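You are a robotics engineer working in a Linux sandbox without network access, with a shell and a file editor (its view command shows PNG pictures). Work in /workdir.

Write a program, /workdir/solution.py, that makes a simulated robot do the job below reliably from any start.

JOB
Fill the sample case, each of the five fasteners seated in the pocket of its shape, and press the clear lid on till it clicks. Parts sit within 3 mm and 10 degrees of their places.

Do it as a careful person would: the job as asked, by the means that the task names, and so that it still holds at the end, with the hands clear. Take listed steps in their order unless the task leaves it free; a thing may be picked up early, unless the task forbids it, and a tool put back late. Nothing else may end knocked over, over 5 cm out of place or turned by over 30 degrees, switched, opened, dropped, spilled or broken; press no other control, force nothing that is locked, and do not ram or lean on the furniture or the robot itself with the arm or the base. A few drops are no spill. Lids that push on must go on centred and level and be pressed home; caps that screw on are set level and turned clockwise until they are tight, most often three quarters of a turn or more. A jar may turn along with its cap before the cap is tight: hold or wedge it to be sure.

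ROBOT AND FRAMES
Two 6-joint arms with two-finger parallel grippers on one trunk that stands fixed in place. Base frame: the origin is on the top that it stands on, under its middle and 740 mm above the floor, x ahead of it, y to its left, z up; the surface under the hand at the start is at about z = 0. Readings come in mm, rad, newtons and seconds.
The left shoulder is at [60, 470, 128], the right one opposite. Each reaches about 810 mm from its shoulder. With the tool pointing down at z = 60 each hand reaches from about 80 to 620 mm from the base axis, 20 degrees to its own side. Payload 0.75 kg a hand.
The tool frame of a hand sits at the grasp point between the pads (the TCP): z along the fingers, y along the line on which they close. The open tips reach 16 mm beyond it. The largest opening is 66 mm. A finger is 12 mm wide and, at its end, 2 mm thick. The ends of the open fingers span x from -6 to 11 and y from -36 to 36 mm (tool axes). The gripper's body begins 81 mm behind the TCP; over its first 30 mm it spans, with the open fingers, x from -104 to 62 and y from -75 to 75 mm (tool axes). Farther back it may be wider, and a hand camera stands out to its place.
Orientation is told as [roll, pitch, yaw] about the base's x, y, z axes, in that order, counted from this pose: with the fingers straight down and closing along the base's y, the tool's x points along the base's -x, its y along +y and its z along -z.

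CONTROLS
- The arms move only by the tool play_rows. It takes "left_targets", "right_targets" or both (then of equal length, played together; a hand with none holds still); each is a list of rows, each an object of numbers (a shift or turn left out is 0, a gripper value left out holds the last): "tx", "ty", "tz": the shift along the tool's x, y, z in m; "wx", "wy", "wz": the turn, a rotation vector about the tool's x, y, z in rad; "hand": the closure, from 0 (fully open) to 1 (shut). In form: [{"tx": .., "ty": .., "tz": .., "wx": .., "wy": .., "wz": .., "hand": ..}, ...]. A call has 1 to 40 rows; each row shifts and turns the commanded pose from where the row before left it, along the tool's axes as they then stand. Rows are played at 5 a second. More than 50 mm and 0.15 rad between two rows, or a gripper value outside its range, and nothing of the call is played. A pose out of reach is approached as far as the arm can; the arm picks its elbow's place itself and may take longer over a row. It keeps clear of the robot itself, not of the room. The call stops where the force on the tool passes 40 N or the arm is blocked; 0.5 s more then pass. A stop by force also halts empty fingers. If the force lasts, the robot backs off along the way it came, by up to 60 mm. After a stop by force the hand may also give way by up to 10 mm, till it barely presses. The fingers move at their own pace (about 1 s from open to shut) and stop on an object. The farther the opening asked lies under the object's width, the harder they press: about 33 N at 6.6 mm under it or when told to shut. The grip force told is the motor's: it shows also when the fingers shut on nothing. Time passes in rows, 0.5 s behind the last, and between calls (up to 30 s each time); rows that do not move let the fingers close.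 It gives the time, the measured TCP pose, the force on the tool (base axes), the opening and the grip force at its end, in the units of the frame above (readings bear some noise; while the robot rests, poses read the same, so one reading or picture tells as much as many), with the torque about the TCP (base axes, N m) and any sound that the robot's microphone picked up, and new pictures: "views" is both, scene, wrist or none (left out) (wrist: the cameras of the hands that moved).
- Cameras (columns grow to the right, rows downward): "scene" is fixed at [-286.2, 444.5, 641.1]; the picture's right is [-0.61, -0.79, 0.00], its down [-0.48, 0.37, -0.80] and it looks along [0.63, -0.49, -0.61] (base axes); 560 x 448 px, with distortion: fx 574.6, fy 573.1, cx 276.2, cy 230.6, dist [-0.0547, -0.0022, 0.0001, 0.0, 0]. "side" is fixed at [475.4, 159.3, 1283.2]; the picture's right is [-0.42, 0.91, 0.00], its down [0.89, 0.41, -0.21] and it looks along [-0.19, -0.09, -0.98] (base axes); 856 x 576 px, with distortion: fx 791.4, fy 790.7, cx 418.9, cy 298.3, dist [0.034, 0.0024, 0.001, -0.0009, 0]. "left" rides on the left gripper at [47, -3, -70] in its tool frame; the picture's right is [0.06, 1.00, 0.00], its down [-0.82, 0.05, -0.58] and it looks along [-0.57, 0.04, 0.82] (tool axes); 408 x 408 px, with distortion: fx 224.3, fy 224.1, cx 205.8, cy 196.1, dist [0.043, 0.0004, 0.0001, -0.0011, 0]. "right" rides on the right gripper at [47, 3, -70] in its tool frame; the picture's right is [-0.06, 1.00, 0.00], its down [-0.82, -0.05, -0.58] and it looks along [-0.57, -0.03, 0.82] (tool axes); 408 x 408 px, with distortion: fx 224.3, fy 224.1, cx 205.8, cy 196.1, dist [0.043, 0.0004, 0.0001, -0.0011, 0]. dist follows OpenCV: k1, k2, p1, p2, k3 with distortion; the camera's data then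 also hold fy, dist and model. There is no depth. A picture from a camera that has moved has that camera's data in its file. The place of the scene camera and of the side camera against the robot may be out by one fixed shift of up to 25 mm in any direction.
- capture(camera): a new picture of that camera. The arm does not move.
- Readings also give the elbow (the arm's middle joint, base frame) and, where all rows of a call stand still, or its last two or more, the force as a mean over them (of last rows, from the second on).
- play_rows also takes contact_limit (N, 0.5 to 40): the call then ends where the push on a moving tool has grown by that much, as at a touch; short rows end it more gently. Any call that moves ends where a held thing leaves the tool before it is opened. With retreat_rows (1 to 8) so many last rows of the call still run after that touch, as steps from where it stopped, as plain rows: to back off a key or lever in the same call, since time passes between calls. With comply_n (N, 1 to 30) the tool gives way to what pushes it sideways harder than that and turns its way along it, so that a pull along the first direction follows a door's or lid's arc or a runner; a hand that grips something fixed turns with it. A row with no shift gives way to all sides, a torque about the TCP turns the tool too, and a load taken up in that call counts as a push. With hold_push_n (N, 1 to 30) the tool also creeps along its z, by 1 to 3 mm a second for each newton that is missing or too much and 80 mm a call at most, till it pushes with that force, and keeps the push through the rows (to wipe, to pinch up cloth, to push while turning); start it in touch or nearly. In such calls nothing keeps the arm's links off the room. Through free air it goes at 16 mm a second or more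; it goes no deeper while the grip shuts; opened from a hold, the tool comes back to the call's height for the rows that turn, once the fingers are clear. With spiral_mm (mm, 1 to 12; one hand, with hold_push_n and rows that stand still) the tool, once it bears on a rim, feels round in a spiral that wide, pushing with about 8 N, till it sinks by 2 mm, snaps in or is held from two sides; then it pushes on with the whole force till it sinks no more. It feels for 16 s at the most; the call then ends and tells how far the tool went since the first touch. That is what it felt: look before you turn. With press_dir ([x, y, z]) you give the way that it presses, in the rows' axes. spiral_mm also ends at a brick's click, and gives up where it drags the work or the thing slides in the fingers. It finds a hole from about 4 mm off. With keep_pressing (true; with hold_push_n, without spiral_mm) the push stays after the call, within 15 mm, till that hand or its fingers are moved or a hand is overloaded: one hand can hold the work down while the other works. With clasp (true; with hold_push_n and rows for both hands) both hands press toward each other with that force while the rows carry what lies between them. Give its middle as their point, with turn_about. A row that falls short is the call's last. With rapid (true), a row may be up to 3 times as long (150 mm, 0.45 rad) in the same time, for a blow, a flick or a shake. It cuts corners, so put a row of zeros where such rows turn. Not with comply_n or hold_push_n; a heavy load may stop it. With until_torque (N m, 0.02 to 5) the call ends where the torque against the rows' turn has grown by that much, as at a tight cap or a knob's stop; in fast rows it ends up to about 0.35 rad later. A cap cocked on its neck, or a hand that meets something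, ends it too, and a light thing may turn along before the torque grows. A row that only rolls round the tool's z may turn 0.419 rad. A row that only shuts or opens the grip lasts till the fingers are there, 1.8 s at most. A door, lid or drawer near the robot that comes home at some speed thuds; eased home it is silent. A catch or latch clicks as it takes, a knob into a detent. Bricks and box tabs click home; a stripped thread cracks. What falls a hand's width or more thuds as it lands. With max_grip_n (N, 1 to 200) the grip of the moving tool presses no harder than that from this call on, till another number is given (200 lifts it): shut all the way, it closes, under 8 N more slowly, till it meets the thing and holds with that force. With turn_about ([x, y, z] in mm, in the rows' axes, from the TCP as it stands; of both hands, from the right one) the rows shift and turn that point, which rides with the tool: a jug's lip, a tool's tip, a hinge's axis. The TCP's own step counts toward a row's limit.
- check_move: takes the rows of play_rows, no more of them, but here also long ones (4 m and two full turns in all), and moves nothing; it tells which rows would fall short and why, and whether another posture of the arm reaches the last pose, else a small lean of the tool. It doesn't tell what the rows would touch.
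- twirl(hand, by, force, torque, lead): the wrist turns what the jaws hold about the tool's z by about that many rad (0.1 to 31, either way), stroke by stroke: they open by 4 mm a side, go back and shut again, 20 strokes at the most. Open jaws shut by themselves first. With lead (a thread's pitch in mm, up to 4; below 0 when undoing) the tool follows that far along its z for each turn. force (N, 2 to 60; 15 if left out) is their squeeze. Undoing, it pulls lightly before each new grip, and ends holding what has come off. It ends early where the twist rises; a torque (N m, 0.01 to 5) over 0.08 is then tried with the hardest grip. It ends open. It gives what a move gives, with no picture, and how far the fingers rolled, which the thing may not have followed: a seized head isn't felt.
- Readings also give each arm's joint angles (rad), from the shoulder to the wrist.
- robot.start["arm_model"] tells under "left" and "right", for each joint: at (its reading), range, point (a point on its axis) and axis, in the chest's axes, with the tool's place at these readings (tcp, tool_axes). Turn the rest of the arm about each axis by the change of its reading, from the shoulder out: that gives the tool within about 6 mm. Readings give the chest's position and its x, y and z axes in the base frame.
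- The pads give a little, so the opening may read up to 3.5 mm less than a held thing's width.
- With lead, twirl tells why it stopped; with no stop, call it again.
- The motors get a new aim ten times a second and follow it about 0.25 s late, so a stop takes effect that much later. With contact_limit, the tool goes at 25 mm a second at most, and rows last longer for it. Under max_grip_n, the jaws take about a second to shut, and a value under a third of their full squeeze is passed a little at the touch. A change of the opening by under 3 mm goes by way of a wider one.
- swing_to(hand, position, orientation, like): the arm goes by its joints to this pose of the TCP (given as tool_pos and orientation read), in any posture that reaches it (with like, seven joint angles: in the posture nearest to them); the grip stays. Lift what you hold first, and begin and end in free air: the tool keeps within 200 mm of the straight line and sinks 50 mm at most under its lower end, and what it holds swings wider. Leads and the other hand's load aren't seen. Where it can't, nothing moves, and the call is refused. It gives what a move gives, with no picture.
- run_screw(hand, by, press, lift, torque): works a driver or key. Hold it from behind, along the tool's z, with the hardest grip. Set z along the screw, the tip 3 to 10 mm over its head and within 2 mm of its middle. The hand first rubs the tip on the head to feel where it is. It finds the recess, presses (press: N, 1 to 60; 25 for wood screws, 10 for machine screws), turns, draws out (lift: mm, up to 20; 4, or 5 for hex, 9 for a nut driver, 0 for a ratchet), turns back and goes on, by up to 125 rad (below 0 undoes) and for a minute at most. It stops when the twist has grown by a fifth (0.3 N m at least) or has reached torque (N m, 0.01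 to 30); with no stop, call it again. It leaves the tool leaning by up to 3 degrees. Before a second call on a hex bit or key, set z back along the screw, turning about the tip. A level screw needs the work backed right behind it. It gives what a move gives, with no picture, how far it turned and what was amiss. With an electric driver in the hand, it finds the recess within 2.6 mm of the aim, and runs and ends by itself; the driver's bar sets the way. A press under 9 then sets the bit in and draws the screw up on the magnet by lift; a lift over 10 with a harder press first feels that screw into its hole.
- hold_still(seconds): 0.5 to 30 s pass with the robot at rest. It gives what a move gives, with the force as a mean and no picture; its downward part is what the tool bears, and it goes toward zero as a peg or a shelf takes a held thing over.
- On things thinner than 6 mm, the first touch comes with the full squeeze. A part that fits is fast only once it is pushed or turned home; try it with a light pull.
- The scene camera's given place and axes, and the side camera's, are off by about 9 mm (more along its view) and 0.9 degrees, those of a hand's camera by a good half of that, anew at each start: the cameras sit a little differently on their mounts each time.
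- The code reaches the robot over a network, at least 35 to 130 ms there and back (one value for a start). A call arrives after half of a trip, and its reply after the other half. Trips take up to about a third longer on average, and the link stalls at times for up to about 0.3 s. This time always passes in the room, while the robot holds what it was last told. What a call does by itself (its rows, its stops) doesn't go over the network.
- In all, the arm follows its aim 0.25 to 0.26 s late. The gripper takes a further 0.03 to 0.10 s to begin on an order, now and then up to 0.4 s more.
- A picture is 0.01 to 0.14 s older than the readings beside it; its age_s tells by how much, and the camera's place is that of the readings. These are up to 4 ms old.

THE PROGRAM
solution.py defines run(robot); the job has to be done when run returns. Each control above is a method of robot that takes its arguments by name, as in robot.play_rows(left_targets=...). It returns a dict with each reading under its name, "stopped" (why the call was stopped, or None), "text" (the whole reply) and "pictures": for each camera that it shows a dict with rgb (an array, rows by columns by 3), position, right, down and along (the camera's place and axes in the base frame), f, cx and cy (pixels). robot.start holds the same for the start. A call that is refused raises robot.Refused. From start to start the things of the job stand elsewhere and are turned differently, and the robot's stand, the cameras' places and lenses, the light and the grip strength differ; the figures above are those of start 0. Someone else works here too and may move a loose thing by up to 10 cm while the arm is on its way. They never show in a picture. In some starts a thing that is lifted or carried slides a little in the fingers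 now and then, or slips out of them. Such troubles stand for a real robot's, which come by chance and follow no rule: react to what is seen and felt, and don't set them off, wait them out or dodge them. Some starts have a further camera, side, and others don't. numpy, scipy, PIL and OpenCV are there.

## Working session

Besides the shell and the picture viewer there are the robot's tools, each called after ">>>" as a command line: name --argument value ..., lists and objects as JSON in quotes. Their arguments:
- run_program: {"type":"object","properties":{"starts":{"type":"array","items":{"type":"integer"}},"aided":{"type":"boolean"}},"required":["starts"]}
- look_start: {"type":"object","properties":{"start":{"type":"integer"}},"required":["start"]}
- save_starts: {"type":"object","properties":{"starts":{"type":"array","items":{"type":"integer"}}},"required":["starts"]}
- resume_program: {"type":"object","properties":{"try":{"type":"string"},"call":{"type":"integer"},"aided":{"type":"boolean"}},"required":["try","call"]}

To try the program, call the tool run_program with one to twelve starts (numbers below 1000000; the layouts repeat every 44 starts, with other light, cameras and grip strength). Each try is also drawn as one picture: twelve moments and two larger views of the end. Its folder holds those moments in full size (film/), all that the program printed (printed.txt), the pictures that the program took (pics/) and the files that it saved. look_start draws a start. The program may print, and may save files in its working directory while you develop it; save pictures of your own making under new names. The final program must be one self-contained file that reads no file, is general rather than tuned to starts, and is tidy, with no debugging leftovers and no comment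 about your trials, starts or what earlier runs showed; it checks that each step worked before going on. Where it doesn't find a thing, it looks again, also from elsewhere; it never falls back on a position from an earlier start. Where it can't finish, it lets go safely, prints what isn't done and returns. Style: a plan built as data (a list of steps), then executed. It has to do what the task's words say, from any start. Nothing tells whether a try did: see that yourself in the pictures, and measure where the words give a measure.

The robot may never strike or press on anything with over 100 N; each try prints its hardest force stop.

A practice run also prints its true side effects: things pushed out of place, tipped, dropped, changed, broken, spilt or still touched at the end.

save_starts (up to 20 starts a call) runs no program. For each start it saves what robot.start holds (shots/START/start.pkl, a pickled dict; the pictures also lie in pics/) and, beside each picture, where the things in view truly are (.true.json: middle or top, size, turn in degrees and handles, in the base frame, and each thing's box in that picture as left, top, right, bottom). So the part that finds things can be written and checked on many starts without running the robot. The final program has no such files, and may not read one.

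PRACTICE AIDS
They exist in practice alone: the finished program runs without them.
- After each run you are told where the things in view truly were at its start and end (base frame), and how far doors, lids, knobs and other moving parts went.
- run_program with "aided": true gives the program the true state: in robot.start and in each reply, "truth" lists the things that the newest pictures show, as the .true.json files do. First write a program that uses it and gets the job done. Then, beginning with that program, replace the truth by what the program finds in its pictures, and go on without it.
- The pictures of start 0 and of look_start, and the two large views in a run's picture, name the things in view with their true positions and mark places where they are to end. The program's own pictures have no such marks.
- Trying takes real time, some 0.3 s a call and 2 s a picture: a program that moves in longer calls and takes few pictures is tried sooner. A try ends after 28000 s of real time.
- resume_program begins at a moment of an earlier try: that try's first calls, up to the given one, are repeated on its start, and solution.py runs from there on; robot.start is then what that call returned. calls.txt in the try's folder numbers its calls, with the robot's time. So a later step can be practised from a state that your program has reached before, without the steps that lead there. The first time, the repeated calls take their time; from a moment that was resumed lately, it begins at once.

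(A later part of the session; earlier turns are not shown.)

View /workdir/runs/055_start185/film.png

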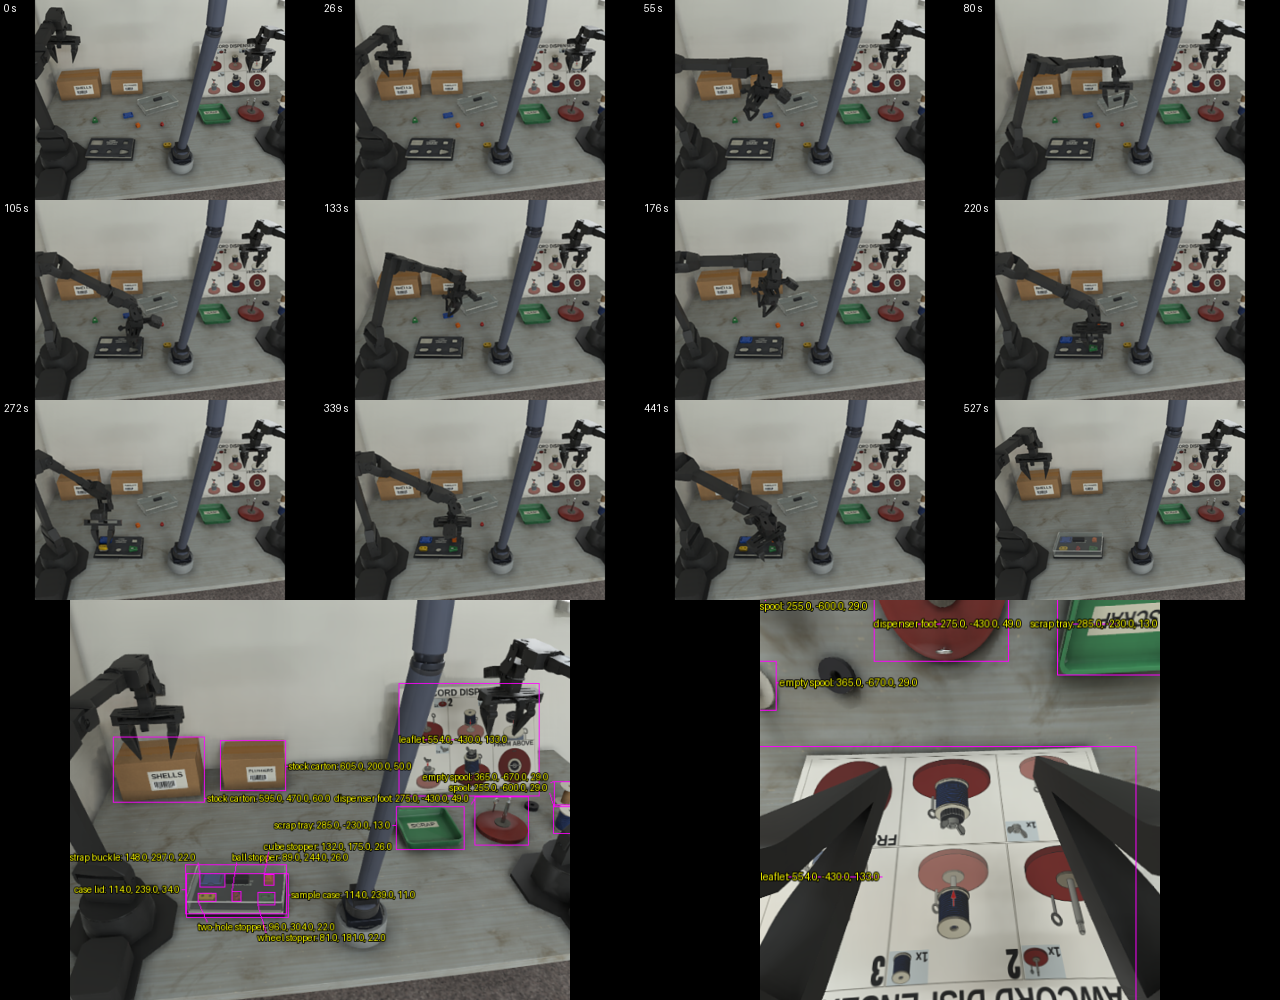

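>>> run_program --starts '[194,195,196,197,198,199,200,289,333,250,9001,77777]'

```text
start 194: the program ran to its end; ended at 621 s after 472 calls; force stops 0; side effects: none; picture: runs/056_start194/film.png
truly, at the start (base frame, mm): sample case middle [139.0, 262.0, 11.0], turned -164.0 degrees; two-hole stopper middle [213.0, 52.0, 7.0], turned -84.0 degrees; ball stopper middle [326.0, 142.0, 11.0], turned -47.0 degrees; wheel stopper middle [426.0, 257.0, 7.0], turned -65.0 degrees; strap buckle middle [305.0, 4.0, 7.0], turned -151.0 degrees; cube stopper middle [324.0, 233.0, 11.0], turned -1.0 degrees; case lid middle [481.0, 29.0, 25.0], turned 51.0 degrees; leaflet middle [554.0, -380.0, 133.0], turned -90.0 degrees; empty spool middle [365.0, -620.0, 29.0], turned -90.0 degrees; spool middle [255.0, -550.0, 29.0], turned -90.0 degrees; dispenser foot middle [275.0, -380.0, 49.0], turned -90.0 degrees; stock carton middle [595.0, 520.0, 60.0], turned -88.0 degrees; scrap tray middle [285.0, -180.0, 13.0], turned -90.0 degrees; stock carton middle [605.0, 250.0, 50.0], turned -93.0 degrees
truly, at the end (base frame, mm): sample case middle [139.0, 262.0, 11.0], turned -164.0 degrees; two-hole stopper middle [192.0, 304.0, 22.0], turned -164.0 degrees; ball stopper middle [132.0, 289.0, 26.0], turned -150.0 degrees; wheel stopper middle [73.0, 271.0, 22.0], turned -164.0 degrees; strap buckle middle [206.0, 254.0, 22.0], turned 15.0 degrees; cube stopper middle [87.0, 221.0, 26.0], turned -73.0 degrees; case lid middle [139.0, 262.0, 34.0], turned 16.0 degrees; leaflet middle [554.0, -380.0, 133.0], turned -90.0 degrees; dispenser foot middle [275.0, -380.0, 49.0], turned -90.0 degrees; spool middle [255.0, -550.0, 29.0], turned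 -90.0 degrees; empty spool middle [365.0, -620.0, 29.0], turned -90.0 degrees; stock carton middle [595.0, 520.0, 60.0], turned -88.0 degrees; stock carton middle [605.0, 250.0, 50.0], turned -93.0 degrees; scrap tray middle [285.0, -180.0, 13.0], turned -90.0 degrees
The case is filled and its lid has clicked home.

start 195: the program ran to its end; ended at 526 s after 409 calls; force stops 0; side effects: none; picture: runs/056_start195/film.png
truly, at the start (base frame, mm): sample case middle [218.0, 88.0, 11.0], turned -62.0 degrees; two-hole stopper middle [394.0, 16.0, 7.0], turned -174.0 degrees; ball stopper middle [531.0, 13.0, 11.0], turned 163.0 degrees; wheel stopper middle [398.0, 392.0, 7.0], turned 40.0 degrees; strap buckle middle [323.0, -137.0, 7.0], turned 77.0 degrees; cube stopper middle [292.0, 357.0, 11.0], turned 0.0 degrees; case lid middle [422.0, 165.0, 25.0], turned -107.0 degrees; scrap tray middle [335.0, -280.0, 13.0], turned -90.0 degrees; stock carton middle [655.0, 150.0, 50.0], turned -93.0 degrees
truly, at the end (base frame, mm): sample case middle [218.0, 88.0, 11.0], turned -62.0 degrees; two-hole stopper middle [166.0, 131.0, 22.0], turned -62.0 degrees; ball stopper middle [195.0, 77.0, 26.0], turned -149.0 degrees; wheel stopper middle [225.0, 22.0, 22.0], turned -62.0 degrees; strap buckle middle [212.0, 155.0, 22.0], turned -62.0 degrees; cube stopper middle [270.0, 46.0, 26.0], turned -152.0 degrees; case lid middle [218.0, 88.0, 34.0], turned 118.0 degrees; dispenser foot middle [325.0, -480.0, 49.0], turned -90.0 degrees; scrap tray middle [335.0, -280.0, 13.0], turned -90.0 degrees; leaflet middle [604.0, -480.0, 133.0], turned -90.0 degrees; spool middle [305.0, -650.0, 29.0], turned -90.0 degrees; stock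 carton middle [645.0, 420.0, 60.0], turned -88.0 degrees; empty spool middle [415.0, -720.0, 29.0], turned -90.0 degrees; stock carton middle [655.0, 150.0, 50.0], turned -93.0 degrees
The case is filled and its lid has clicked home.

start 196: the program ran to its end; ended at 528 s after 399 calls; force stops 0; side effects: none; picture: runs/056_start196/film.png
truly, at the start (base frame, mm): sample case middle [164.0, 203.0, 11.0], turned -176.0 degrees; two-hole stopper middle [336.0, -31.0, 7.0], turned 35.0 degrees; ball stopper middle [41.0, 101.0, 11.0], turned -40.0 degrees; wheel stopper middle [194.0, 51.0, 7.0], turned -25.0 degrees; strap buckle middle [468.0, 28.0, 7.0], turned 8.0 degrees; cube stopper middle [244.0, 381.0, 11.0], turned 79.0 degrees; case lid middle [361.0, 228.0, 25.0], turned -84.0 degrees; scrap tray middle [285.0, -180.0, 13.0], turned -90.0 degrees; stock carton middle [595.0, 520.0, 60.0], turned -88.0 degrees; dispenser foot middle [275.0, -380.0, 49.0], turned -90.0 degrees; stock carton middle [605.0, 250.0, 50.0], turned -93.0 degrees
truly, at the end (base frame, mm): sample case middle [162.0, 206.0, 11.0], turned -176.0 degrees; two-hole stopper middle [222.0, 236.0, 22.0], turned -176.0 degrees; ball stopper middle [159.0, 233.0, 26.0], turned -146.0 degrees; wheel stopper middle [98.0, 228.0, 22.0], turned -175.0 degrees; strap buckle middle [226.0, 185.0, 22.0], turned 4.0 degrees; cube stopper middle [102.0, 176.0, 26.0], turned 5.0 degrees; case lid middle [162.0, 206.0, 34.0], turned 4.0 degrees; leaflet middle [554.0, -380.0, 133.0], turned -90.0 degrees; dispenser foot middle [275.0, -380.0, 49.0], turned -90.0 degrees; spool middle [255.0, -550.0, 29.0], turned -90.0 degrees; empty spool middle [365.0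, -620.0, 29.0], turned -90.0 degrees; stock carton middle [595.0, 520.0, 60.0], turned -88.0 degrees; scrap tray middle [285.0, -180.0, 13.0], turned -90.0 degrees; stock carton middle [605.0, 250.0, 50.0], turned -93.0 degrees
seat the two-hole: the two-hole isn't where it was
The case is filled and its lid has clicked home.

start 197: the program ran to its end; ended at 495 s after 412 calls; force stops 0; side effects: none; picture: runs/056_start197/film.png
truly, at the start (base frame, mm): sample case middle [362.0, 127.0, 11.0], turned -151.0 degrees; two-hole stopper middle [521.0, 109.0, 7.0], turned -120.0 degrees; ball stopper middle [283.0, -37.0, 11.0], turned 128.0 degrees; wheel stopper middle [154.0, 228.0, 7.0], turned 134.0 degrees; strap buckle middle [183.0, 47.0, 7.0], turned 102.0 degrees; cube stopper middle [473.0, 313.0, 11.0], turned 104.0 degrees; case lid middle [335.0, 363.0, 25.0], turned 35.0 degrees; stock carton middle [645.0, 420.0, 60.0], turned -88.0 degrees; scrap tray middle [335.0, -280.0, 13.0], turned -90.0 degrees; stock carton middle [655.0, 150.0, 50.0], turned -93.0 degrees
truly, at the end (base frame, mm): sample case middle [365.0, 123.0, 11.0], turned -151.0 degrees; two-hole stopper middle [407.0, 176.0, 22.0], turned -151.0 degrees; ball stopper middle [352.0, 147.0, 26.0], turned 32.0 degrees; wheel stopper middle [299.0, 116.0, 22.0], turned -151.0 degrees; strap buckle middle [432.0, 131.0, 22.0], turned 29.0 degrees; cube stopper middle [323.0, 72.0, 26.0], turned -61.0 degrees; case lid middle [365.0, 123.0, 34.0], turned -151.0 degrees; dispenser foot middle [325.0, -480.0, 49.0], turned -90.0 degrees; scrap tray middle [335.0, -280.0, 13.0], turned -90.0 degrees; leaflet middle [604.0, -480.0, 133.0], turned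 -90.0 degrees; spool middle [305.0, -650.0, 29.0], turned -90.0 degrees; stock carton middle [645.0, 420.0, 60.0], turned -88.0 degrees; empty spool middle [415.0, -720.0, 29.0], turned -90.0 degrees; stock carton middle [655.0, 150.0, 50.0], turned -93.0 degrees
The case is filled and its lid has clicked home.

start 198: the program ran to its end; ended at 558 s after 446 calls; force stops 0; side effects: none; picture: runs/056_start198/film.png
truly, at the start (base frame, mm): sample case middle [202.0, 106.0, 11.0], turned -179.0 degrees; two-hole stopper middle [364.0, -136.0, 7.0], turned -32.0 degrees; ball stopper middle [345.0, -63.0, 11.0], turned 96.0 degrees; wheel stopper middle [173.0, 227.0, 7.0], turned -24.0 degrees; strap buckle middle [243.0, -133.0, 7.0], turned -138.0 degrees; cube stopper middle [399.0, 22.0, 11.0], turned -28.0 degrees; case lid middle [417.0, 256.0, 25.0], turned -76.0 degrees; scrap tray middle [335.0, -280.0, 13.0], turned -90.0 degrees; stock carton middle [655.0, 150.0, 50.0], turned -93.0 degrees; stock carton middle [645.0, 420.0, 60.0], turned -88.0 degrees; dispenser foot middle [325.0, -480.0, 49.0], turned -90.0 degrees
truly, at the end (base frame, mm): sample case middle [202.0, 108.0, 11.0], turned -178.0 degrees; two-hole stopper middle [263.0, 136.0, 22.0], turned -179.0 degrees; ball stopper middle [200.0, 134.0, 26.0], turned -19.0 degrees; wheel stopper middle [139.0, 133.0, 22.0], turned -178.0 degrees; strap buckle middle [264.0, 83.0, 22.0], turned -178.0 degrees; cube stopper middle [140.0, 81.0, 26.0], turned -178.0 degrees; case lid middle [202.0, 108.0, 34.0], turned 2.0 degrees; dispenser foot middle [325.0, -480.0, 49.0], turned -90.0 degrees; scrap tray middle [335.0, -280.0, 13.0], turned -90.0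 degrees; leaflet middle [604.0, -480.0, 133.0], turned -90.0 degrees; spool middle [305.0, -650.0, 29.0], turned -90.0 degrees; stock carton middle [645.0, 420.0, 60.0], turned -88.0 degrees; empty spool middle [415.0, -720.0, 29.0], turned -90.0 degrees; stock carton middle [655.0, 150.0, 50.0], turned -93.0 degrees
seat the wheel: the wheel isn't where it was
The case is filled and its lid has clicked home.

start 199: the program ran to its end; ended at 501 s after 400 calls; force stops 0; side effects: none; picture: runs/056_start199/film.png
truly, at the start (base frame, mm): sample case middle [194.0, 275.0, 11.0], turned 165.0 degrees; two-hole stopper middle [528.0, 285.0, 7.0], turned -165.0 degrees; ball stopper middle [172.0, 37.0, 11.0], turned 118.0 degrees; wheel stopper middle [177.0, 118.0, 7.0], turned -39.0 degrees; strap buckle middle [243.0, 35.0, 7.0], turned 124.0 degrees; cube stopper middle [494.0, 205.0, 11.0], turned 95.0 degrees; case lid middle [386.0, 6.0, 25.0], turned -84.0 degrees; scrap tray middle [335.0, -230.0, 13.0], turned -90.0 degrees; stock carton middle [645.0, 470.0, 60.0], turned -88.0 degrees; stock carton middle [655.0, 200.0, 50.0], turned -93.0 degrees
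truly, at the end (base frame, mm): sample case middle [194.0, 275.0, 11.0], turned 165.0 degrees; two-hole stopper middle [260.0, 284.0, 22.0], turned 165.0 degrees; ball stopper middle [201.0, 300.0, 26.0], turned -49.0 degrees; wheel stopper middle [141.0, 317.0, 22.0], turned 164.0 degrees; strap buckle middle [246.0, 234.0, 22.0], turned -16.0 degrees; cube stopper middle [127.0, 267.0, 26.0], turned -105.0 degrees; case lid middle [194.0, 275.0, 34.0], turned 165.0 degrees; dispenser foot middle [325.0, -430.0, 49.0], turned -90.0 degrees; leaflet middle [604.0, -430.0, 133.0], turned -90.0 degrees; spool middle [305.0, -600.0, 29.0], turned -90.0 degrees; scrap tray middle [335.0, -230.0, 13.0], turned -90.0 degrees; empty spool middle [415.0, -670.0, 29.0], turned -90.0 degrees; stock carton middle [645.0, 470.0, 60.0], turned -88.0 degrees; stock carton middle [655.0, 200.0, 50.0], turned -93.0 degrees
The case is filled and its lid has clicked home.

start 200: the program ran to its end; ended at 559 s after 446 calls; force stops 0; side effects: none; picture: runs/056_start200/film.png
truly, at the start (base frame, mm): sample case middle [193.0, 166.0, 11.0], turned 96.0 degrees; two-hole stopper middle [422.0, -65.0, 7.0], turned -101.0 degrees; ball stopper middle [218.0, -80.0, 11.0], turned 82.0 degrees; wheel stopper middle [350.0, 238.0, 7.0], turned 64.0 degrees; strap buckle middle [298.0, -71.0, 7.0], turned 17.0 degrees; cube stopper middle [431.0, 223.0, 11.0], turned 92.0 degrees; case lid middle [436.0, 99.0, 25.0], turned -11.0 degrees; scrap tray middle [335.0, -230.0, 13.0], turned -90.0 degrees; stock carton middle [655.0, 200.0, 50.0], turned -93.0 degrees; dispenser foot middle [325.0, -430.0, 49.0], turned -90.0 degrees
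truly, at the end (base frame, mm): sample case middle [193.0, 160.0, 11.0], turned 97.0 degrees; two-hole stopper middle [226.0, 101.0, 22.0], turned -83.0 degrees; ball stopper middle [218.0, 163.0, 26.0], turned -24.0 degrees; wheel stopper middle [211.0, 225.0, 22.0], turned 97.0 degrees; strap buckle middle [174.0, 95.0, 22.0], turned 96.0 degrees; cube stopper middle [160.0, 219.0, 26.0], turned 7.0 degrees; case lid middle [193.0, 160.0, 34.0], turned 97.0 degrees; dispenser foot middle [325.0, -430.0, 49.0], turned -90.0 degrees; leaflet middle [604.0, -430.0, 133.0], turned -90.0 degrees; spool middle [305.0, -600.0, 29.0], turned -90.0 degrees; scrap tray middle [335.0, -230.0, 13.0], turned -90.0 degrees; stock carton middle [645.0, 470.0, 60.0], turned -88.0 degrees; empty spool middle [415.0, -670.0, 29.0], turned -90.0 degrees; stock carton middle [655.0, 200.0, 50.0], turned -93.0 degrees
seat the cube: the cube isn't where it was
The case is filled and its lid has clicked home.

start 289: the program ran to its end; ended at 522 s after 423 calls; force stops 0; side effects: none; picture: runs/056_start289/film.png
truly, at the start (base frame, mm): sample case middle [57.0, 156.0, 11.0], turned -174.0 degrees; two-hole stopper middle [113.0, 22.0, 7.0], turned 54.0 degrees; ball stopper middle [265.0, 158.0, 11.0], turned 162.0 degrees; wheel stopper middle [197.0, 322.0, 7.0], turned 86.0 degrees; strap buckle middle [327.0, -36.0, 7.0], turned -150.0 degrees; cube stopper middle [262.0, 315.0, 11.0], turned 38.0 degrees; case lid middle [388.0, 176.0, 25.0], turned 76.0 degrees; leaflet middle [504.0, -430.0, 133.0], turned -90.0 degrees; dispenser foot middle [225.0, -430.0, 49.0], turned -90.0 degrees; empty spool middle [315.0, -670.0, 29.0],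 turned -90.0 degrees; spool middle [205.0, -600.0, 29.0], turned -90.0 degrees; stock carton middle [545.0, 470.0, 60.0], turned -88.0 degrees; scrap tray middle [235.0, -230.0, 13.0], turned -90.0 degrees; stock carton middle [555.0, 200.0, 50.0], turned -93.0 degrees
truly, at the end (base frame, mm): sample case middle [57.0, 158.0, 11.0], turned -174.0 degrees; two-hole stopper middle [116.0, 191.0, 22.0], turned -174.0 degrees; ball stopper middle [54.0, 185.0, 26.0], turned -29.0 degrees; wheel stopper middle [-7.0, 177.0, 22.0], turned -173.0 degrees; strap buckle middle [121.0, 139.0, 22.0], turned -174.0 degrees; cube stopper middle [-1.0, 126.0, 26.0], turned 6.0 degrees; case lid middle [57.0, 158.0, 34.0], turned -174.0 degrees; leaflet middle [504.0, -430.0, 133.0], turned -90.0 degrees; stock carton middle [545.0, 470.0, 60.0], turned -88.0 degrees; dispenser foot middle [225.0, -430.0, 49.0], turned -90.0 degrees; spool middle [205.0, -600.0, 29.0], turned -90.0 degrees; scrap tray middle [235.0, -230.0, 13.0], turned -90.0 degrees; empty spool middle [315.0, -670.0, 29.0], turned -90.0 degrees; stock carton middle [555.0, 200.0, 50.0], turned -93.0 degrees
The case is filled and its lid has clicked home.

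start 333: the program ran to its end; ended at 474 s after 403 calls; force stops 0; side effects: none; picture: runs/056_start333/film.png
truly, at the start (base frame, mm): sample case middle [57.0, 156.0, 11.0], turned -174.0 degrees; two-hole stopper middle [113.0, 22.0, 7.0], turned 54.0 degrees; ball stopper middle [265.0, 158.0, 11.0], turned 162.0 degrees; wheel stopper middle [197.0, 322.0, 7.0], turned 86.0 degrees; strap buckle middle [327.0, -36.0, 7.0], turned -150.0 degrees; cube stopper middle [262.0, 315.0, 11.0], turned 38.0 degrees; case lid middle [388.0, 176.0, 25.0], turned 76.0 degrees; stock carton middle [545.0, 470.0, 60.0], turned -88.0 degrees; scrap tray middle [235.0, -230.0, 13.0], turned -90.0 degrees; stock carton middle [555.0, 200.0, 50.0], turned -93.0 degrees
truly, at the end (base frame, mm): sample case middle [57.0, 158.0, 11.0], turned -173.0 degrees; two-hole stopper middle [115.0, 192.0, 22.0], turned -173.0 degrees; ball stopper middle [54.0, 184.0, 26.0], turned -23.0 degrees; wheel stopper middle [-8.0, 176.0, 22.0], turned -172.0 degrees; strap buckle middle [122.0, 141.0, 22.0], turned -173.0 degrees; cube stopper middle [-1.0, 125.0, 26.0], turned 7.0 degrees; case lid middle [57.0, 158.0, 34.0], turned -173.0 degrees; leaflet middle [504.0, -430.0, 133.0], turned -90.0 degrees; stock carton middle [545.0, 470.0, 60.0], turned -88.0 degrees; dispenser foot middle [225.0, -430.0, 49.0], turned -90.0 degrees; spool middle [205.0, -600.0, 29.0], turned -90.0 degrees; scrap tray middle [235.0, -230.0, 13.0], turned -90.0 degrees; empty spool middle [315.0, -670.0, 29.0], turned -90.0 degrees; stock carton middle [555.0, 200.0, 50.0], turned -93.0 degrees
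The case is filled and its lid has clicked home.

start 250: the program ran to its end; ended at 513 s after 415 calls; force stops 0; side effects: none; picture: runs/056_start250/film.png
truly, at the start (base frame, mm): sample case middle [178.0, -50.0, 11.0], turned 54.0 degrees; two-hole stopper middle [173.0, 115.0, 7.0], turned -65.0 degrees; ball stopper middle [291.0, 311.0, 11.0], turned -33.0 degrees; wheel stopper middle [480.0, 228.0, 7.0], turned -53.0 degrees; strap buckle middle [274.0, 179.0, 7.0], turned 141.0 degrees; cube stopper middle [254.0, 270.0, 11.0], turned 98.0 degrees; case lid middle [353.0, 445.0, 25.0], turned -18.0 degrees; dispenser foot middle [325.0, -480.0, 49.0], turned -90.0 degrees; leaflet middle [604.0, -480.0, 133.0], turned -90.0 degrees; spool middle [305.0, -650.0, 29.0], turned -90.0 degrees; scrap tray middle [335.0, -280.0, 13.0], turned -90.0 degrees; empty spool middle [415.0, -720.0, 29.0], turned -90.0 degrees; stock carton middle [645.0, 420.0, 60.0], turned -88.0 degrees
truly, at the end (base frame, mm): sample case middle [176.0, -47.0, 11.0], turned 53.0 degrees; two-hole stopper middle [160.0, -112.0, 22.0], turned 53.0 degrees; ball stopper middle [196.0, -62.0, 26.0], turned 35.0 degrees; wheel stopper middle [234.0, -13.0, 22.0], turned 53.0 degrees; strap buckle middle [118.0, -81.0, 22.0], turned -127.0 degrees; cube stopper middle [192.0, 18.0, 26.0], turned -36.0 degrees; case lid middle [176.0, -47.0, 34.0], turned 53.0 degrees; dispenser foot middle [325.0, -480.0, 49.0], turned -90.0 degrees; scrap tray middle [335.0, -280.0, 13.0], turned -90.0 degrees; leaflet middle [604.0, -480.0, 133.0], turned -90.0 degrees; spool middle [305.0, -650.0, 29.0], turned -90.0 degrees; stock carton middle [649.0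, 423.0, 60.0], turned -86.0 degrees; empty spool middle [415.0, -720.0, 29.0], turned -90.0 degrees; stock carton middle [655.0, 150.0, 50.0], turned -93.0 degrees
seat the buckle: the buckle isn't where it was
The case is filled and its lid has clicked home.

start 9001: the program ran to its end; ended at 518 s after 403 calls; force stops 0; side effects: none; picture: runs/056_start9001/film.png
truly, at the start (base frame, mm): sample case middle [57.0, 156.0, 11.0], turned -174.0 degrees; two-hole stopper middle [113.0, 22.0, 7.0], turned 54.0 degrees; ball stopper middle [265.0, 158.0, 11.0], turned 162.0 degrees; wheel stopper middle [197.0, 322.0, 7.0], turned 86.0 degrees; strap buckle middle [327.0, -36.0, 7.0], turned -150.0 degrees; cube stopper middle [262.0, 315.0, 11.0], turned 38.0 degrees; case lid middle [388.0, 176.0, 25.0], turned 76.0 degrees; leaflet middle [504.0, -430.0, 133.0], turned -90.0 degrees; dispenser foot middle [225.0, -430.0, 49.0], turned -90.0 degrees; empty spool middle [315.0, -670.0, 29.0], turned -90.0 degrees; spool middle [205.0, -600.0, 29.0], turned -90.0 degrees; stock carton middle [545.0, 470.0, 60.0], turned -88.0 degrees; scrap tray middle [235.0, -230.0, 13.0], turned -90.0 degrees; stock carton middle [555.0, 200.0, 50.0], turned -93.0 degrees
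truly, at the end (base frame, mm): sample case middle [57.0, 158.0, 11.0], turned -173.0 degrees; two-hole stopper middle [115.0, 191.0, 22.0], turned -173.0 degrees; ball stopper middle [54.0, 185.0, 26.0], turned 2.0 degrees; wheel stopper middle [-8.0, 177.0, 22.0], turned -173.0 degrees; strap buckle middle [122.0, 140.0, 22.0], turned -173.0 degrees; cube stopper middle [-1.0, 126.0, 26.0], turned 97.0 degrees; case lid middle [57.0, 158.0, 34.0], turned -173.0 degrees; leaflet middle [504.0, -430.0, 133.0], turned -90.0 degrees; stock carton middle [545.0, 470.0, 60.0], turned -88.0 degrees; dispenser foot middle [225.0, -430.0, 49.0], turned -90.0 degrees; spool middle [205.0, -600.0, 29.0], turned -90.0 degrees; scrap tray middle [235.0, -230.0, 13.0], turned -90.0 degrees; stock carton middle [555.0, 200.0, 50.0], turned -93.0 degrees; empty spool middle [315.0, -670.0, 29.0], turned -90.0 degrees
seat the cube: the cube isn't where it was
The case is filled and its lid has clicked home.

start 77777: the program ran to its end; ended at 564 s after 481 calls; force stops 0; side effects: none; picture: runs/056_start77777/film.png
truly, at the start (base frame, mm): sample case middle [305.0, 130.0, 11.0], turned -90.0 degrees; two-hole stopper middle [203.0, 55.0, 7.0], turned -164.0 degrees; ball stopper middle [247.0, -34.0, 11.0], turned -49.0 degrees; wheel stopper middle [104.0, 213.0, 7.0], turned 141.0 degrees; strap buckle middle [312.0, -71.0, 7.0], turned 79.0 degrees; cube stopper middle [307.0, 372.0, 11.0], turned 7.0 degrees; case lid middle [459.0, 223.0, 25.0], turned 95.0 degrees; scrap tray middle [335.0, -280.0, 13.0], turned -90.0 degrees; stock carton middle [655.0, 150.0, 50.0], turned -93.0 degrees
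truly, at the end (base frame, mm): sample case middle [307.0, 129.0, 11.0], turned -90.0 degrees; two-hole stopper middle [282.0, 192.0, 22.0], turned 89.0 degrees; ball stopper middle [281.0, 131.0, 26.0], turned -150.0 degrees; wheel stopper middle [281.0, 68.0, 22.0], turned -90.0 degrees; strap buckle middle [334.0, 191.0, 22.0], turned -90.0 degrees; cube stopper middle [332.0, 67.0, 26.0], turned 89.0 degrees; case lid middle [307.0, 129.0, 34.0], turned -90.0 degrees; dispenser foot middle [325.0, -480.0, 49.0], turned -90.0 degrees; scrap tray middle [335.0, -280.0, 13.0], turned -90.0 degrees; leaflet middle [604.0, -480.0, 133.0], turned -90.0 degrees; spool middle [305.0, -650.0, 29.0], turned -90.0 degrees; stock carton middle [645.0, 420.0, 60.0], turned -88.0 degrees; empty spool middle [415.0, -720.0, 29.0], turned -90.0 degrees; stock carton middle [655.0, 150.0, 50.0], turned -93.0 degrees
seat the ball: the case isn't where it was
The case is filled and its lid has clicked home.
```

```bash
cd /workdir && cmp solution.py bak/solution_053.py && echo unchanged && cat > /tmp/meas4.py <<'EOF'
import numpy as np
D={
194:[(139,262,11,-164),(192,304,22,-164),(132,289,26,-150),(73,271,22,-164),(206,254,22,15),(87,221,26,-73),(139,262,34,16)],
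195:[(218,88,11,-62),(166,131,22,-62),(195,77,26,-149),(225,22,22,-62),(212,155,22,-62),(270,46,26,-152),(218,88,34,118)],
196:[(162,206,11,-176),(222,236,22,-176),(159,233,26,-146),(98,228,22,-175),(226,185,22,4),(102,176,26,5),(162,206,34,4)],
197:[(365,123,11,-151),(407,176,22,-151),(352,147,26,32),(299,116,22,-151),(432,131,22,29),(323,72,26,-61),(365,123,34,-151)],
198:[(202,108,11,-178),(263,136,22,-179),(200,134,26,-19),(139,133,22,-178),(264,83,22,-178),(140,81,26,-178),(202,108,34,2)],
199:[(194,275,11,165),(260,284,22,165),(201,300,26,-49),(141,317,22,164),(246,234,22,-16),(127,267,26,-105),(194,275,34,165)],
200:[(193,160,11,97),(226,101,22,-83),(218,163,26,-24),(211,225,22,97),(174,95,22,96),(160,219,26,7),(193,160,34,97)],
289:[(57,158,11,-174),(116,191,22,-174),(54,185,26,-29),(-7,177,22,-173),(121,139,22,-174),(-1,126,26,6),(57,158,34,-174)],
333:[(57,158,11,-173),(115,192,22,-173),(54,184,26,-23),(-8,176,22,-172),(122,141,22,-173),(-1,125,26,7),(57,158,34,-173)],
250:[(176,-47,11,53),(160,-112,22,53),(196,-62,26,35),(234,-13,22,53),(118,-81,22,-127),(192,18,26,-36),(176,-47,34,53)],
9001:[(57,158,11,-173),(115,191,22,-173),(54,185,26,2),(-8,177,22,-173),(122,140,22,-173),(-1,126,26,97),(57,158,34,-173)],
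77777:[(307,129,11,-90),(282,192,22,89),(281,131,26,-150),(281,68,22,-90),(334,191,22,-90),(332,67,26,89),(307,129,34,-90)]}
P=[(-62,-26,180),(0,-26,0),(62,-26,360),(-62,26,180),(62,26,90),(0,0,180)]
for s,r in D.items():
    c=r[0]; a=np.radians(c[3]); R=np.array([[np.cos(a),np.sin(a)],[-np.sin(a),np.cos(a)]])
    o=[]
    for t,p in zip(r[1:],P):
        d=R@(np.array(t[:2])-c[:2])-p[:2]; y=((t[3]-c[3]+p[2]/2)%p[2]-p[2]/2) if p[2] else 0
        o.append(f"{np.hypot(*d):.1f}mm/{y:+.0f}d")
    print(s,*o)
EOF
python3 /tmp/meas4.py; ls runs/056_start250/film; ls runs/056_start250/pics | head -20; head -30 runs/056_start250/calls.txt | cut -c1-250; ls dev; cat dev/mk.sh
```

```text
unchanged
194 0.6mm/+0d 2.0mm/+0d 1.3mm/+0d 0.3mm/-1d 1.2mm/+1d 0.0mm/+0d
195 0.5mm/+0d 1.2mm/+0d 1.3mm/+0d 0.2mm/+0d 0.5mm/+0d 0.0mm/+0d
196 0.3mm/+0d 1.6mm/+0d 0.5mm/+1d 0.7mm/+0d 0.3mm/+1d 0.0mm/+0d
197 0.4mm/+0d 1.3mm/+0d 0.9mm/+0d 0.7mm/+0d 1.8mm/+0d 0.0mm/+0d
198 0.2mm/-1d 1.1mm/+0d 1.2mm/+0d 1.5mm/+0d 1.5mm/+0d 0.0mm/+0d
199 0.6mm/+0d 0.3mm/+0d 0.9mm/-1d 1.2mm/-1d 1.1mm/+0d 0.0mm/+0d
200 0.7mm/+0d 0.8mm/+0d 0.4mm/+0d 0.8mm/-1d 0.7mm/+0d 0.0mm/+0d
289 0.7mm/+0d 1.2mm/+0d 0.5mm/+1d 0.5mm/+0d 1.0mm/+0d 0.0mm/+0d
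333 0.7mm/+0d 0.3mm/+0d 0.4mm/+1d 1.3mm/+0d 0.5mm/+0d 0.0mm/+0d
250 0.6mm/+0d 1.0mm/+0d 0.2mm/+0d 0.2mm/+0d 0.6mm/+1d 0.0mm/+0d
9001 0.5mm/+0d 1.2mm/+0d 0.8mm/+0d 0.4mm/+0d 1.4mm/+0d 0.0mm/+0d
77777 1.4mm/-1d 2.0mm/+0d 1.0mm/+0d 1.0mm/+0d 1.0mm/-1d 0.0mm/+0d
00_0s.png
01_21s.png
02_44s.png
03_73s.png
04_100s.png
05_131s.png
06_163s.png
07_204s.png
08_255s.png
09_338s.png
10_417s.png
11_513s.png
000_left.json
000_left.png
000_right.json
000_right.png
000_scene.json
000_scene.png
000_side.json
000_side.png
003_left.json
003_left.png
007_left.json
007_left.png
011_left.json
011_left.png
015_left.json
015_left.png
021_right.json
021_right.png
027_left.json
027_left.png
1 0.3 s check_move
2 2.7 s play_rows
3 3.5 s play_rows
4 5.5 s check_move
5 8.3 s play_rows
6 9.2 s play_rows
7 10.6 s check_move
8 15.0 s play_rows
9 15.8 s play_rows
10 17.0 s check_move
11 20.4 s play_rows
12 21.2 s play_rows
13 26.7 s play_rows
14 26.8 s check_move
15 31.2 s play_rows
16 32.0 s play_rows
17 39.0 s play_rows
18 39.1 s check_move
19 43.3 s play_rows
20 44.1 s play_rows
21 45.2 s check_move
22 50.0 s play_rows
23 50.8 s play_rows
24 52.4 s check_move
25 55.6 s play_rows
26 56.4 s play_rows
27 57.3 s check_move
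28 59.5 s play_rows
29 60.4 s play_rows
30 60.9 s check_move
an6.py
an9.py
ba_case.py
ba_case2.py
ba_case3.py
ba_fing.py
ba_fing2.py
ba_lid.py
ba_parts.py
case_ba.pkl
case_ba3.pkl
common.py
devlib.py
dump.py
e1.py
e10.py
e11.py
e12.py
e13.py
e14.py
e15.py
e16.py
e2.py
e20.py
e21.py
e22.py
e23.py
e24.py
e25.py
e26.py
e27.py
e28.py
e3.py
e4.py
e5.py
e6.py
e7.py
e8.py
e9.py
ed.py
ed1.py
explib.py
fits_008_start28.pkl
fits_008_start33.pkl
hyst.pkl
lean_043_start10.pkl
lean_043_start2.pkl
lib.py
lidviews.pkl
log.py
mk.sh
mk2.sh
mont.py
ov.py
partviews.pkl
rec.py
refit_008_start28_left.pkl
refit_008_start28_right.pkl
refit_008_start33_left.pkl
refit_008_start33_right.pkl
rp.py
seats.pkl
show.py
sm.sh
t1.py
t10.py
t11.py
t12.py
t13.py
t14.py
t15.py
t16.py
t17.py
t18.py
t19.py
t2.py
t20.py
t21.py
t22.py
t3.py
t30.py
t31.py
t4.py
t40.py
t41.py
t42.py
t43.py
t44.py
t45.py
t46.py
t5.py
t50.py
t51.py
t52.py
t53.py
t54.py
t55.py
t56.py
t57.py
t58.py
t59.py
t6.py
t60.py
t61.py
t62.py
t63.py
t64.py
t65.py
t66.py
t67.py
t68.py
t69.py
t7.py
t70.py
t71.py
t72.py
t73.py
t74.py
t75.py
t76.py
t77.py
t78.py
t79.py
t8.py
t80.py
t81.py
t82.py
t83.py
t84.py
t85.py
t86.py
t87.py
t88.py
t9.py
t90.py
t91.py
t92.py
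t93.py
tab.py
tr.py
tt.py
vw.py
#!/bin/bash
# experiment build: library + recorder + given file
cat /workdir/src/[a-y]_*.py /workdir/dev/devlib.py /workdir/dev/$1 > /workdir/solution.py
```

```bash
cd /workdir && sed -n 780,1105p solution.py
```

```text
# ---------------------------------------------------------------- moving an arm

FULL_OPENING = 66.0
BORNE = 9.0


class Trouble(Exception):
    """A step didn't come off."""


def between(A, B, share):
    """The pose so far along the straight way from A to B."""
    step = to_vector(inv(A) @ B)
    return A @ from_vector(share * step)


class Arm:
    """One arm, its camera, and what it holds.

    Its joints stick: each follows its aim only once that has crossed a dead band.
    """

    def __init__(self, robot, hand, world):
        self.robot, self.hand, self.world, self.chain = robot, hand, world, world.chains[hand]
        self.heard_click = False
        self.read(robot.start)
        self.aim, self.taken_up = self.joints, np.zeros(6)
        self.first_shot = Shot(robot.start["pictures"][hand])
        self.mount = inv(self.first_shot.pose) @ tool_reading(robot.start, hand)
        self.mount_share = 0.0
        self.load = self.hold = None
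        self.load_known = False
        self.unreached = []

    def read(self, reply):
        self.reply = reply
        self.opening, self.force = reply[self.hand + "_opening"], np.array(reply[self.hand + "_ft_force"])
        self.joints = self.chain.inverse(tool_reading(reply, self.hand))
        self.heard_click |= any(sound in str(reply.get("heard")) for sound in ("snap", "click"))

    @property
    def tool(self):
        return self.world.true_tool(self.hand, self.joints)

    @property
    def load_pose(self):
        """The pose of what the hand holds, in the tool's frame."""
        return inv(self.hold.tool)

    def radius(self, T):
        return np.linalg.norm(T[:2, 3] - self.chain.shoulder[:2])

    def solve(self, tool):
        return self.world.joints_for(self.hand, tool)

    def dead_band(self):
        """Half of each joint's dead band; the shoulder's grows with the weight that it bears."""
        return np.array([2.5, 2.0 + 0.018 * self.radius(self.chain.forward(self.joints)), 7.0, 3.5, 4.0, 3.5]) / 1000

    def line(self, start, end):
        """Joints along the straight way between two tool poses; None where it leaves the arm's reach."""
        count = 2 + int(np.linalg.norm(end[:3, 3] - start[:3, 3]) / 15)
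        path = [self.solve(between(start, end, share)) for share in np.linspace(0, 1, count)]
        return None if any(q is None for q in path) else np.array(path)

    def paced(self, path, pace):
        """Aims along a path, so spaced that the tool goes at most pace mm in a row."""
        fine = np.concatenate([np.linspace(a, b, 4, endpoint=False) for a, b in zip(path, path[1:])] + [path[-1:]])
        poses = [self.chain.forward(q) for q in fine]
        steps = np.array([to_vector(inv(a) @ b) for a, b in zip(poses, poses[1:])])
        turns = np.maximum(np.linalg.norm(steps[:, 3:], axis=1), np.abs(np.diff(fine, axis=0)).max(1))
        effort = np.r_[0, np.cumsum(np.maximum(np.linalg.norm(steps[:, :3], axis=1) / pace, turns / 0.135) + 1e-9)]
        marks = np.linspace(0, effort[-1], int(np.ceil(effort[-1])) + 1)[1:]
        return np.array([np.interp(marks, effort, column) for column in fine.T]).T

    def rows(self, aims):
        poses = [self.chain.forward(q) for q in [self.aim, *aims]]
        steps = [to_vector(inv(a) @ b) / (1000, 1000, 1000, 1, 1, 1) for a, b in zip(poses, poses[1:])]
        return [dict(zip(("tx", "ty", "tz", "wx", "wy", "wz"), step.tolist())) for step in steps]

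    def send(self, aims, opening=None, **options):
        """Plays joint aims, one a row."""
        for first in range(0, len(aims), 40):
            rows = self.rows(aims[first:first + 40])
            if opening is not None:
                rows[0]["hand"] = float(np.clip(1 - opening / FULL_OPENING, 0, 1))
            try:
                self.read(self.robot.play_rows(**{self.hand + "_targets": rows}, **options))
            except self.robot.Refused as refusal:
                raise Trouble(refusal)
            band = self.dead_band()
            for aim in aims[first:first + 40]:
                self.aim, self.taken_up = aim, np.clip(self.taken_up + aim - self.aim, -band, band)
            if self.reply["stopped"] or np.abs(self.aim - self.joints).max() > 0.15:
                self.aim, self.taken_up = self.joints, np.zeros(6)
            if self.reply["stopped"]:
                raise Trouble(self.reply["stopped"])

    def allows(self, path, opening):
        """Whether the robot finds a path in reach and clear of itself."""
        rows = self.rows(path[np.unique(np.linspace(1, len(path) - 1, 30).astype(int))])
        rows[0]["hand"] = 1 - opening / FULL_OPENING
        try:
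            return "fall short" not in self.robot.check_move(**{self.hand + "_targets": rows})["text"]
        except self.robot.Refused:
            return False

    def follow(self, path, pace, opening=None):
        """Goes along a path of joints through free air."""
        band = self.dead_band()
        self.send(self.paced(np.r_[[self.aim], path[1:] - (0, 0.5 * band[1], 0, 0, 0, 0)], pace), opening)

    def move(self, goal, pace=12.0, opening=None):
        """Goes straight from where the tool is to a pose, taking up each joint's dead band first."""
        path = self.line(self.tool, goal)
        if path is None:
            raise Trouble("the pose is out of reach")
        change = path[-1] - path[0]
        slack = np.where(np.abs(change) > 0.0008, np.sign(change) * self.dead_band() - self.taken_up, 0.0)
        self.send(self.paced(path - path[0] + self.aim + slack, pace), opening)

    def lift(self, by):
        """Goes straight up or, at the end of the arm's reach, up by the shoulder alone."""
        goal = shift(z=by) @ self.tool
        if self.line(self.tool, goal) is None:
            self.step(np.r_[0, -by / self.radius(goal), 0, 0, 0, 0], 1 + int(by / 12))
        else:
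            self.move(goal)

    def miss(self, goal, point):
        """How far a point of the hand is from where it would be at a pose, and the hand's turn about the vertical."""
        return np.r_[apply(self.tool, point) - apply(goal, point), yaw_of(self.tool @ inv(goal))]

    def slopes(self, point):
        """The shift of a point of the hand, and the hand's turn, for a turn of each joint."""
        slopes = self.chain.jacobian(self.joints + self.world.errors[self.hand][:6])
        slopes[:3] += np.cross(slopes[3:].T, self.tool[:3, :3] @ point).T
        return slopes

    def step(self, change, rows=1):
        self.send([self.aim + change * (row + 1) / rows for row in range(rows)])

    def sink(self, point, drop):
        self.step(np.linalg.solve(self.slopes(point), (0, 0, -drop, 0, 0, 0)), int(np.ceil(abs(drop) / 1.5)))

    def lower(self, goal, point):
        """Goes straight down in short steps to the height of a pose, or till something bears the hand."""
        for _ in range(16):
            height = self.miss(goal, point)[2]
            if height < 0.6 or self.force[2] > BORNE:
                return
            self.sink(point, np.clip(0.6 * height, 0.8, 6.0))

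    def trim(self, goal, point, beside, twist):
        """A step of the wrist, whose joints stick least, toward the plumb line of a pose. False if none was needed."""
        miss, slopes = self.miss(goal, point)[[0, 1, 3]], self.slopes(point)[[0, 1, 5], 3:]
        change = -np.linalg.solve(slopes, miss)
        astray = np.r_[np.abs(change[:2]) * np.linalg.norm(slopes[:2, :2], axis=0) > beside, abs(miss[2]) > twist]
        if astray.any():
            way = np.sign(change)
            slack = np.maximum(0.4 * self.dead_band()[3:] - way * self.taken_up[3:], 0)
            self.step(np.r_[0, 0, 0, np.where(astray, np.clip(0.65 * change, -0.012, 0.012) + way * slack, 0)])
        return astray.any()

    def feel_round(self, point, radius):
        """Leads a point of the hand once round a small circle, by the wrist."""
        slopes = self.slopes(point)[[0, 1, 5], 3:]
        circle = at_height(np.r_[disc(radius, 8), [(radius, 0), (0, 0)]], 0.0)
        self.send([self.aim + np.r_[0, 0, 0, np.linalg.solve(slopes, aside)] for aside in circle])

    def ease_in(self, goal, point, twist):
        """Sinks to a pose, at first only while on its plumb line, and feels for the way in where it is borne."""
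        trims, radii = 0, [1.6, 2.2, 2.8]
        for _ in range(50):
            height, slack = self.miss(goal, point)[2], 1 + 0.1 * trims
            if height < 0.3 or self.force[2] > BORNE and (height < 1.0 or not radii):
                return
            if self.force[2] > BORNE:
                self.feel_round(point, radii.pop(0))
            elif height > 2.5 and self.trim(goal, point, 0.35 * slack, twist * slack):
                trims += 1
            else:
                self.sink(point, 1.2)
                trims //= 2

    def ease_off(self, point):
        """Takes the hand's weight off what it touches."""
        for _ in range(12):
            if self.force[2] < 0:
                return
            self.sink(point, -np.clip(0.4 * self.force[2], 1.5, 4.5))

    def set_fingers(self, opening):
        self.send([self.aim] * 2, opening)
        for _ in range(3):
            before = self.opening
            self.send([self.aim])
            if abs(self.opening - before) < 0.3:
                break

    def look(self):
        self.send([self.aim], views="wrist")
        shot = Shot(self.reply["pictures"][self.hand])
        if self.mount_share < 0.8 and self.load is None:
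            first = self.first_shot, self.robot.start[self.hand + "_opening"]
            fit = calibrate_mount([first, (shot, self.opening)], self.mount)
            if fit.share > self.mount_share:
                self.mount, self.mount_share = fit.T, fit.share
        shot.joints, shot.pose = self.joints, self.tool @ inv(self.mount)
        shot.hidden = finger_mask(shot, self.mount, self.opening)
        return shot


# ---------------------------------------------------------------- room for the arms

# The gripper behind its fingers: the rail, the stalk behind it, the camera and the wrist.
BODY = np.r_[box_points((-36, 30), (-75, 75), (-111, -81)), box_points((-104, -36), (-26, 26), (-140, -81)),
             box_points((30, 62), (-20, 20), (-90, -60)), box_points((-45, 45), (-45, 45), (-142, -111))]
ELBOW_ROOM = 110.0


def finger_points(opening):
    return np.array([(x, side * (opening / 2 + y), TIP_Z - back)
                     for back in (0, 10, 22, 38, 60) for side in (-1, 1)
                     for x in (-1.1 - 0.37 * back, 8.7 + 0.2 * back) for y in (0.1 * back, 2.2 + 0.43 * back)])


class Room:
    """What stands about, as upright prisms, and how hard a pose is for an arm among them."""

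    def __init__(self, world):
        self.world = world
        self.furniture = []
        self.fixed = [(disc(48, 12), 95.0), (disc(24, 12), 2000.0)]
        for chain in world.chains.values():
            self.fixed += [(disc(98, 12) + chain.shoulder[:2], 14.0), (disc(60, 12) + chain.shoulder[:2], 175.0)]

    def prisms(self, without=()):
        out = self.fixed + self.furniture
        for name, T in self.world.poses.items():
            for points in SOLIDS[name] if name not in without else ():
                out.append((footprint(apply(T, points)), apply(T, points)[:, 2].max()))
        return out

    @staticmethod
    def gap(points, prisms):
        return min(np.maximum(outside(outline, points), points[:, 2] - top).min() for outline, top in prisms)

    def clearance(self, tool, opening, prisms, load=None):
        """The least gap between the hand, with the points of its load, and the prisms."""
        body = apply(tool, BODY)
        points = np.r_[body, apply(tool, finger_points(opening))]
        if load is not None:
            points = np.r_[points, apply(tool, load)]
        return min(self.gap(points, prisms), body[:, 2].min() - 12)

    @staticmethod
    def strain(arm, joints, spare=0.12):
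        """What a posture costs; no end of it near a joint's limit or where a wall beside the robot might be met."""
        if joints is None:
            return np.inf
        chain = arm.chain
        margins = np.minimum(joints - chain.limits[:, 0], chain.limits[:, 1] - joints)
        frames = chain.frames(joints)
        tool = frames[-1] @ chain.tool
        stretch = np.linalg.norm(apply(tool, chain.wrist_in_tool) - chain.shoulder)
        upper_arm = apply(frames[1], chain.shoulder + [(-20, -60, 300), (-20, 60, 300)])
        outward = np.abs(np.r_[upper_arm, apply(tool, BODY)][:, 1]).max() - abs(chain.shoulder[1])
        if (margins.min() < spare or joints[4] < 2.5 * spare or stretch > 604 - 60 * spare
                or outward > ELBOW_ROOM + 6 - 50 * spare):
            return np.inf
        return ((max(stretch - 510, 0) / 45) ** 2 + (max(0.4 - margins.min(), 0) / 0.3) ** 2
                + (max(0.8 - joints[4], 0) / 0.4) ** 2)

    def cost(self, arm, tool, opening, prisms, ample=12.0):
        strain = self.strain(arm, arm.solve(tool))
        if strain == np.inf:
            return strain
        gap = self.clearance(tool, opening, prisms)
        return np.inf if gap < 0.2 * ample else strain + (2.5 * max(1 - gap / ample, 0)) ** 2

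    def route(self, arm, goal):
        """A path of joints to a pose: up, across above what is in the way, and down. None where there is none."""
        prisms = self.prisms([arm.load])
        load = None if arm.load is None else apply(arm.load_pose, HULLS[arm.load])
        start, opening = arm.tool, max(arm.opening, FULL_OPENING * (load is None))
        lows = [lowest(T, finger_points(opening) if load is None else load) for T in (start, goal)]
        for height in (68, 100, 150, 210, 290):
            above = [shift(z=max(height - low, 0)) @ T for low, T in zip(lows, (start, goal))]
            up, down = arm.line(start, above[0]), arm.line(above[1], goal)
            if up is None or down is None:
                continue
            for corners in self.ways_across(up[-1], down[0]):
                across = self.kept_up(arm, corners, min(T[2, 3] for T in above))
                gaps = [self.clearance(arm.world.true_tool(arm.hand, q), opening, prisms, load) for q in across]
                easy = [self.strain(arm, q, 0.02) < np.inf for q in across]
                if min(gaps) >= min(18.0, gaps[0] - 2, gaps[-1] - 2) and easy[-1] and easy == sorted(easy):
                    return np.r_[up, across[1:-1], down]
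        return None

    @staticmethod
    def ways_across(start, end):
        """The direct way, and ways round by an easy posture."""
        yield [start, end]
        for waist in ((start[0] + end[0]) / 2, 0.7):
            yield [start, np.array([waist, 0.1, 1.55, 0.0, 1.5, (start[5] + end[5]) / 2]), end]

    @staticmethod
    def kept_up(arm, corners, height):
        """A fine path through corners, raised where the tool would sink under a height."""
        path = [corners[0]]
        for a, b in zip(corners, corners[1:]):
            for q in np.linspace(a, b, 2 + int((np.abs(b - a) / (0.06, 0.08, 0.1, 0.2, 0.2, 0.25)).max()))[1:]:
                tool = arm.world.true_tool(arm.hand, q)
                raised = arm.solve(shift(z=max(height - tool[2, 3], 0)) @ tool)
                path.append(q if raised is None or np.abs(raised - q).max() > 1 else raised)


# ---------------------------------------------------------------- spotting things in a whole picture

WAYS = disc(1.0, 32)
WORKPLACE = oblong(360.0, 430.0, 1.0) + (300.0, 170.0)
CONVINCING_MISFIT = 0.08
```

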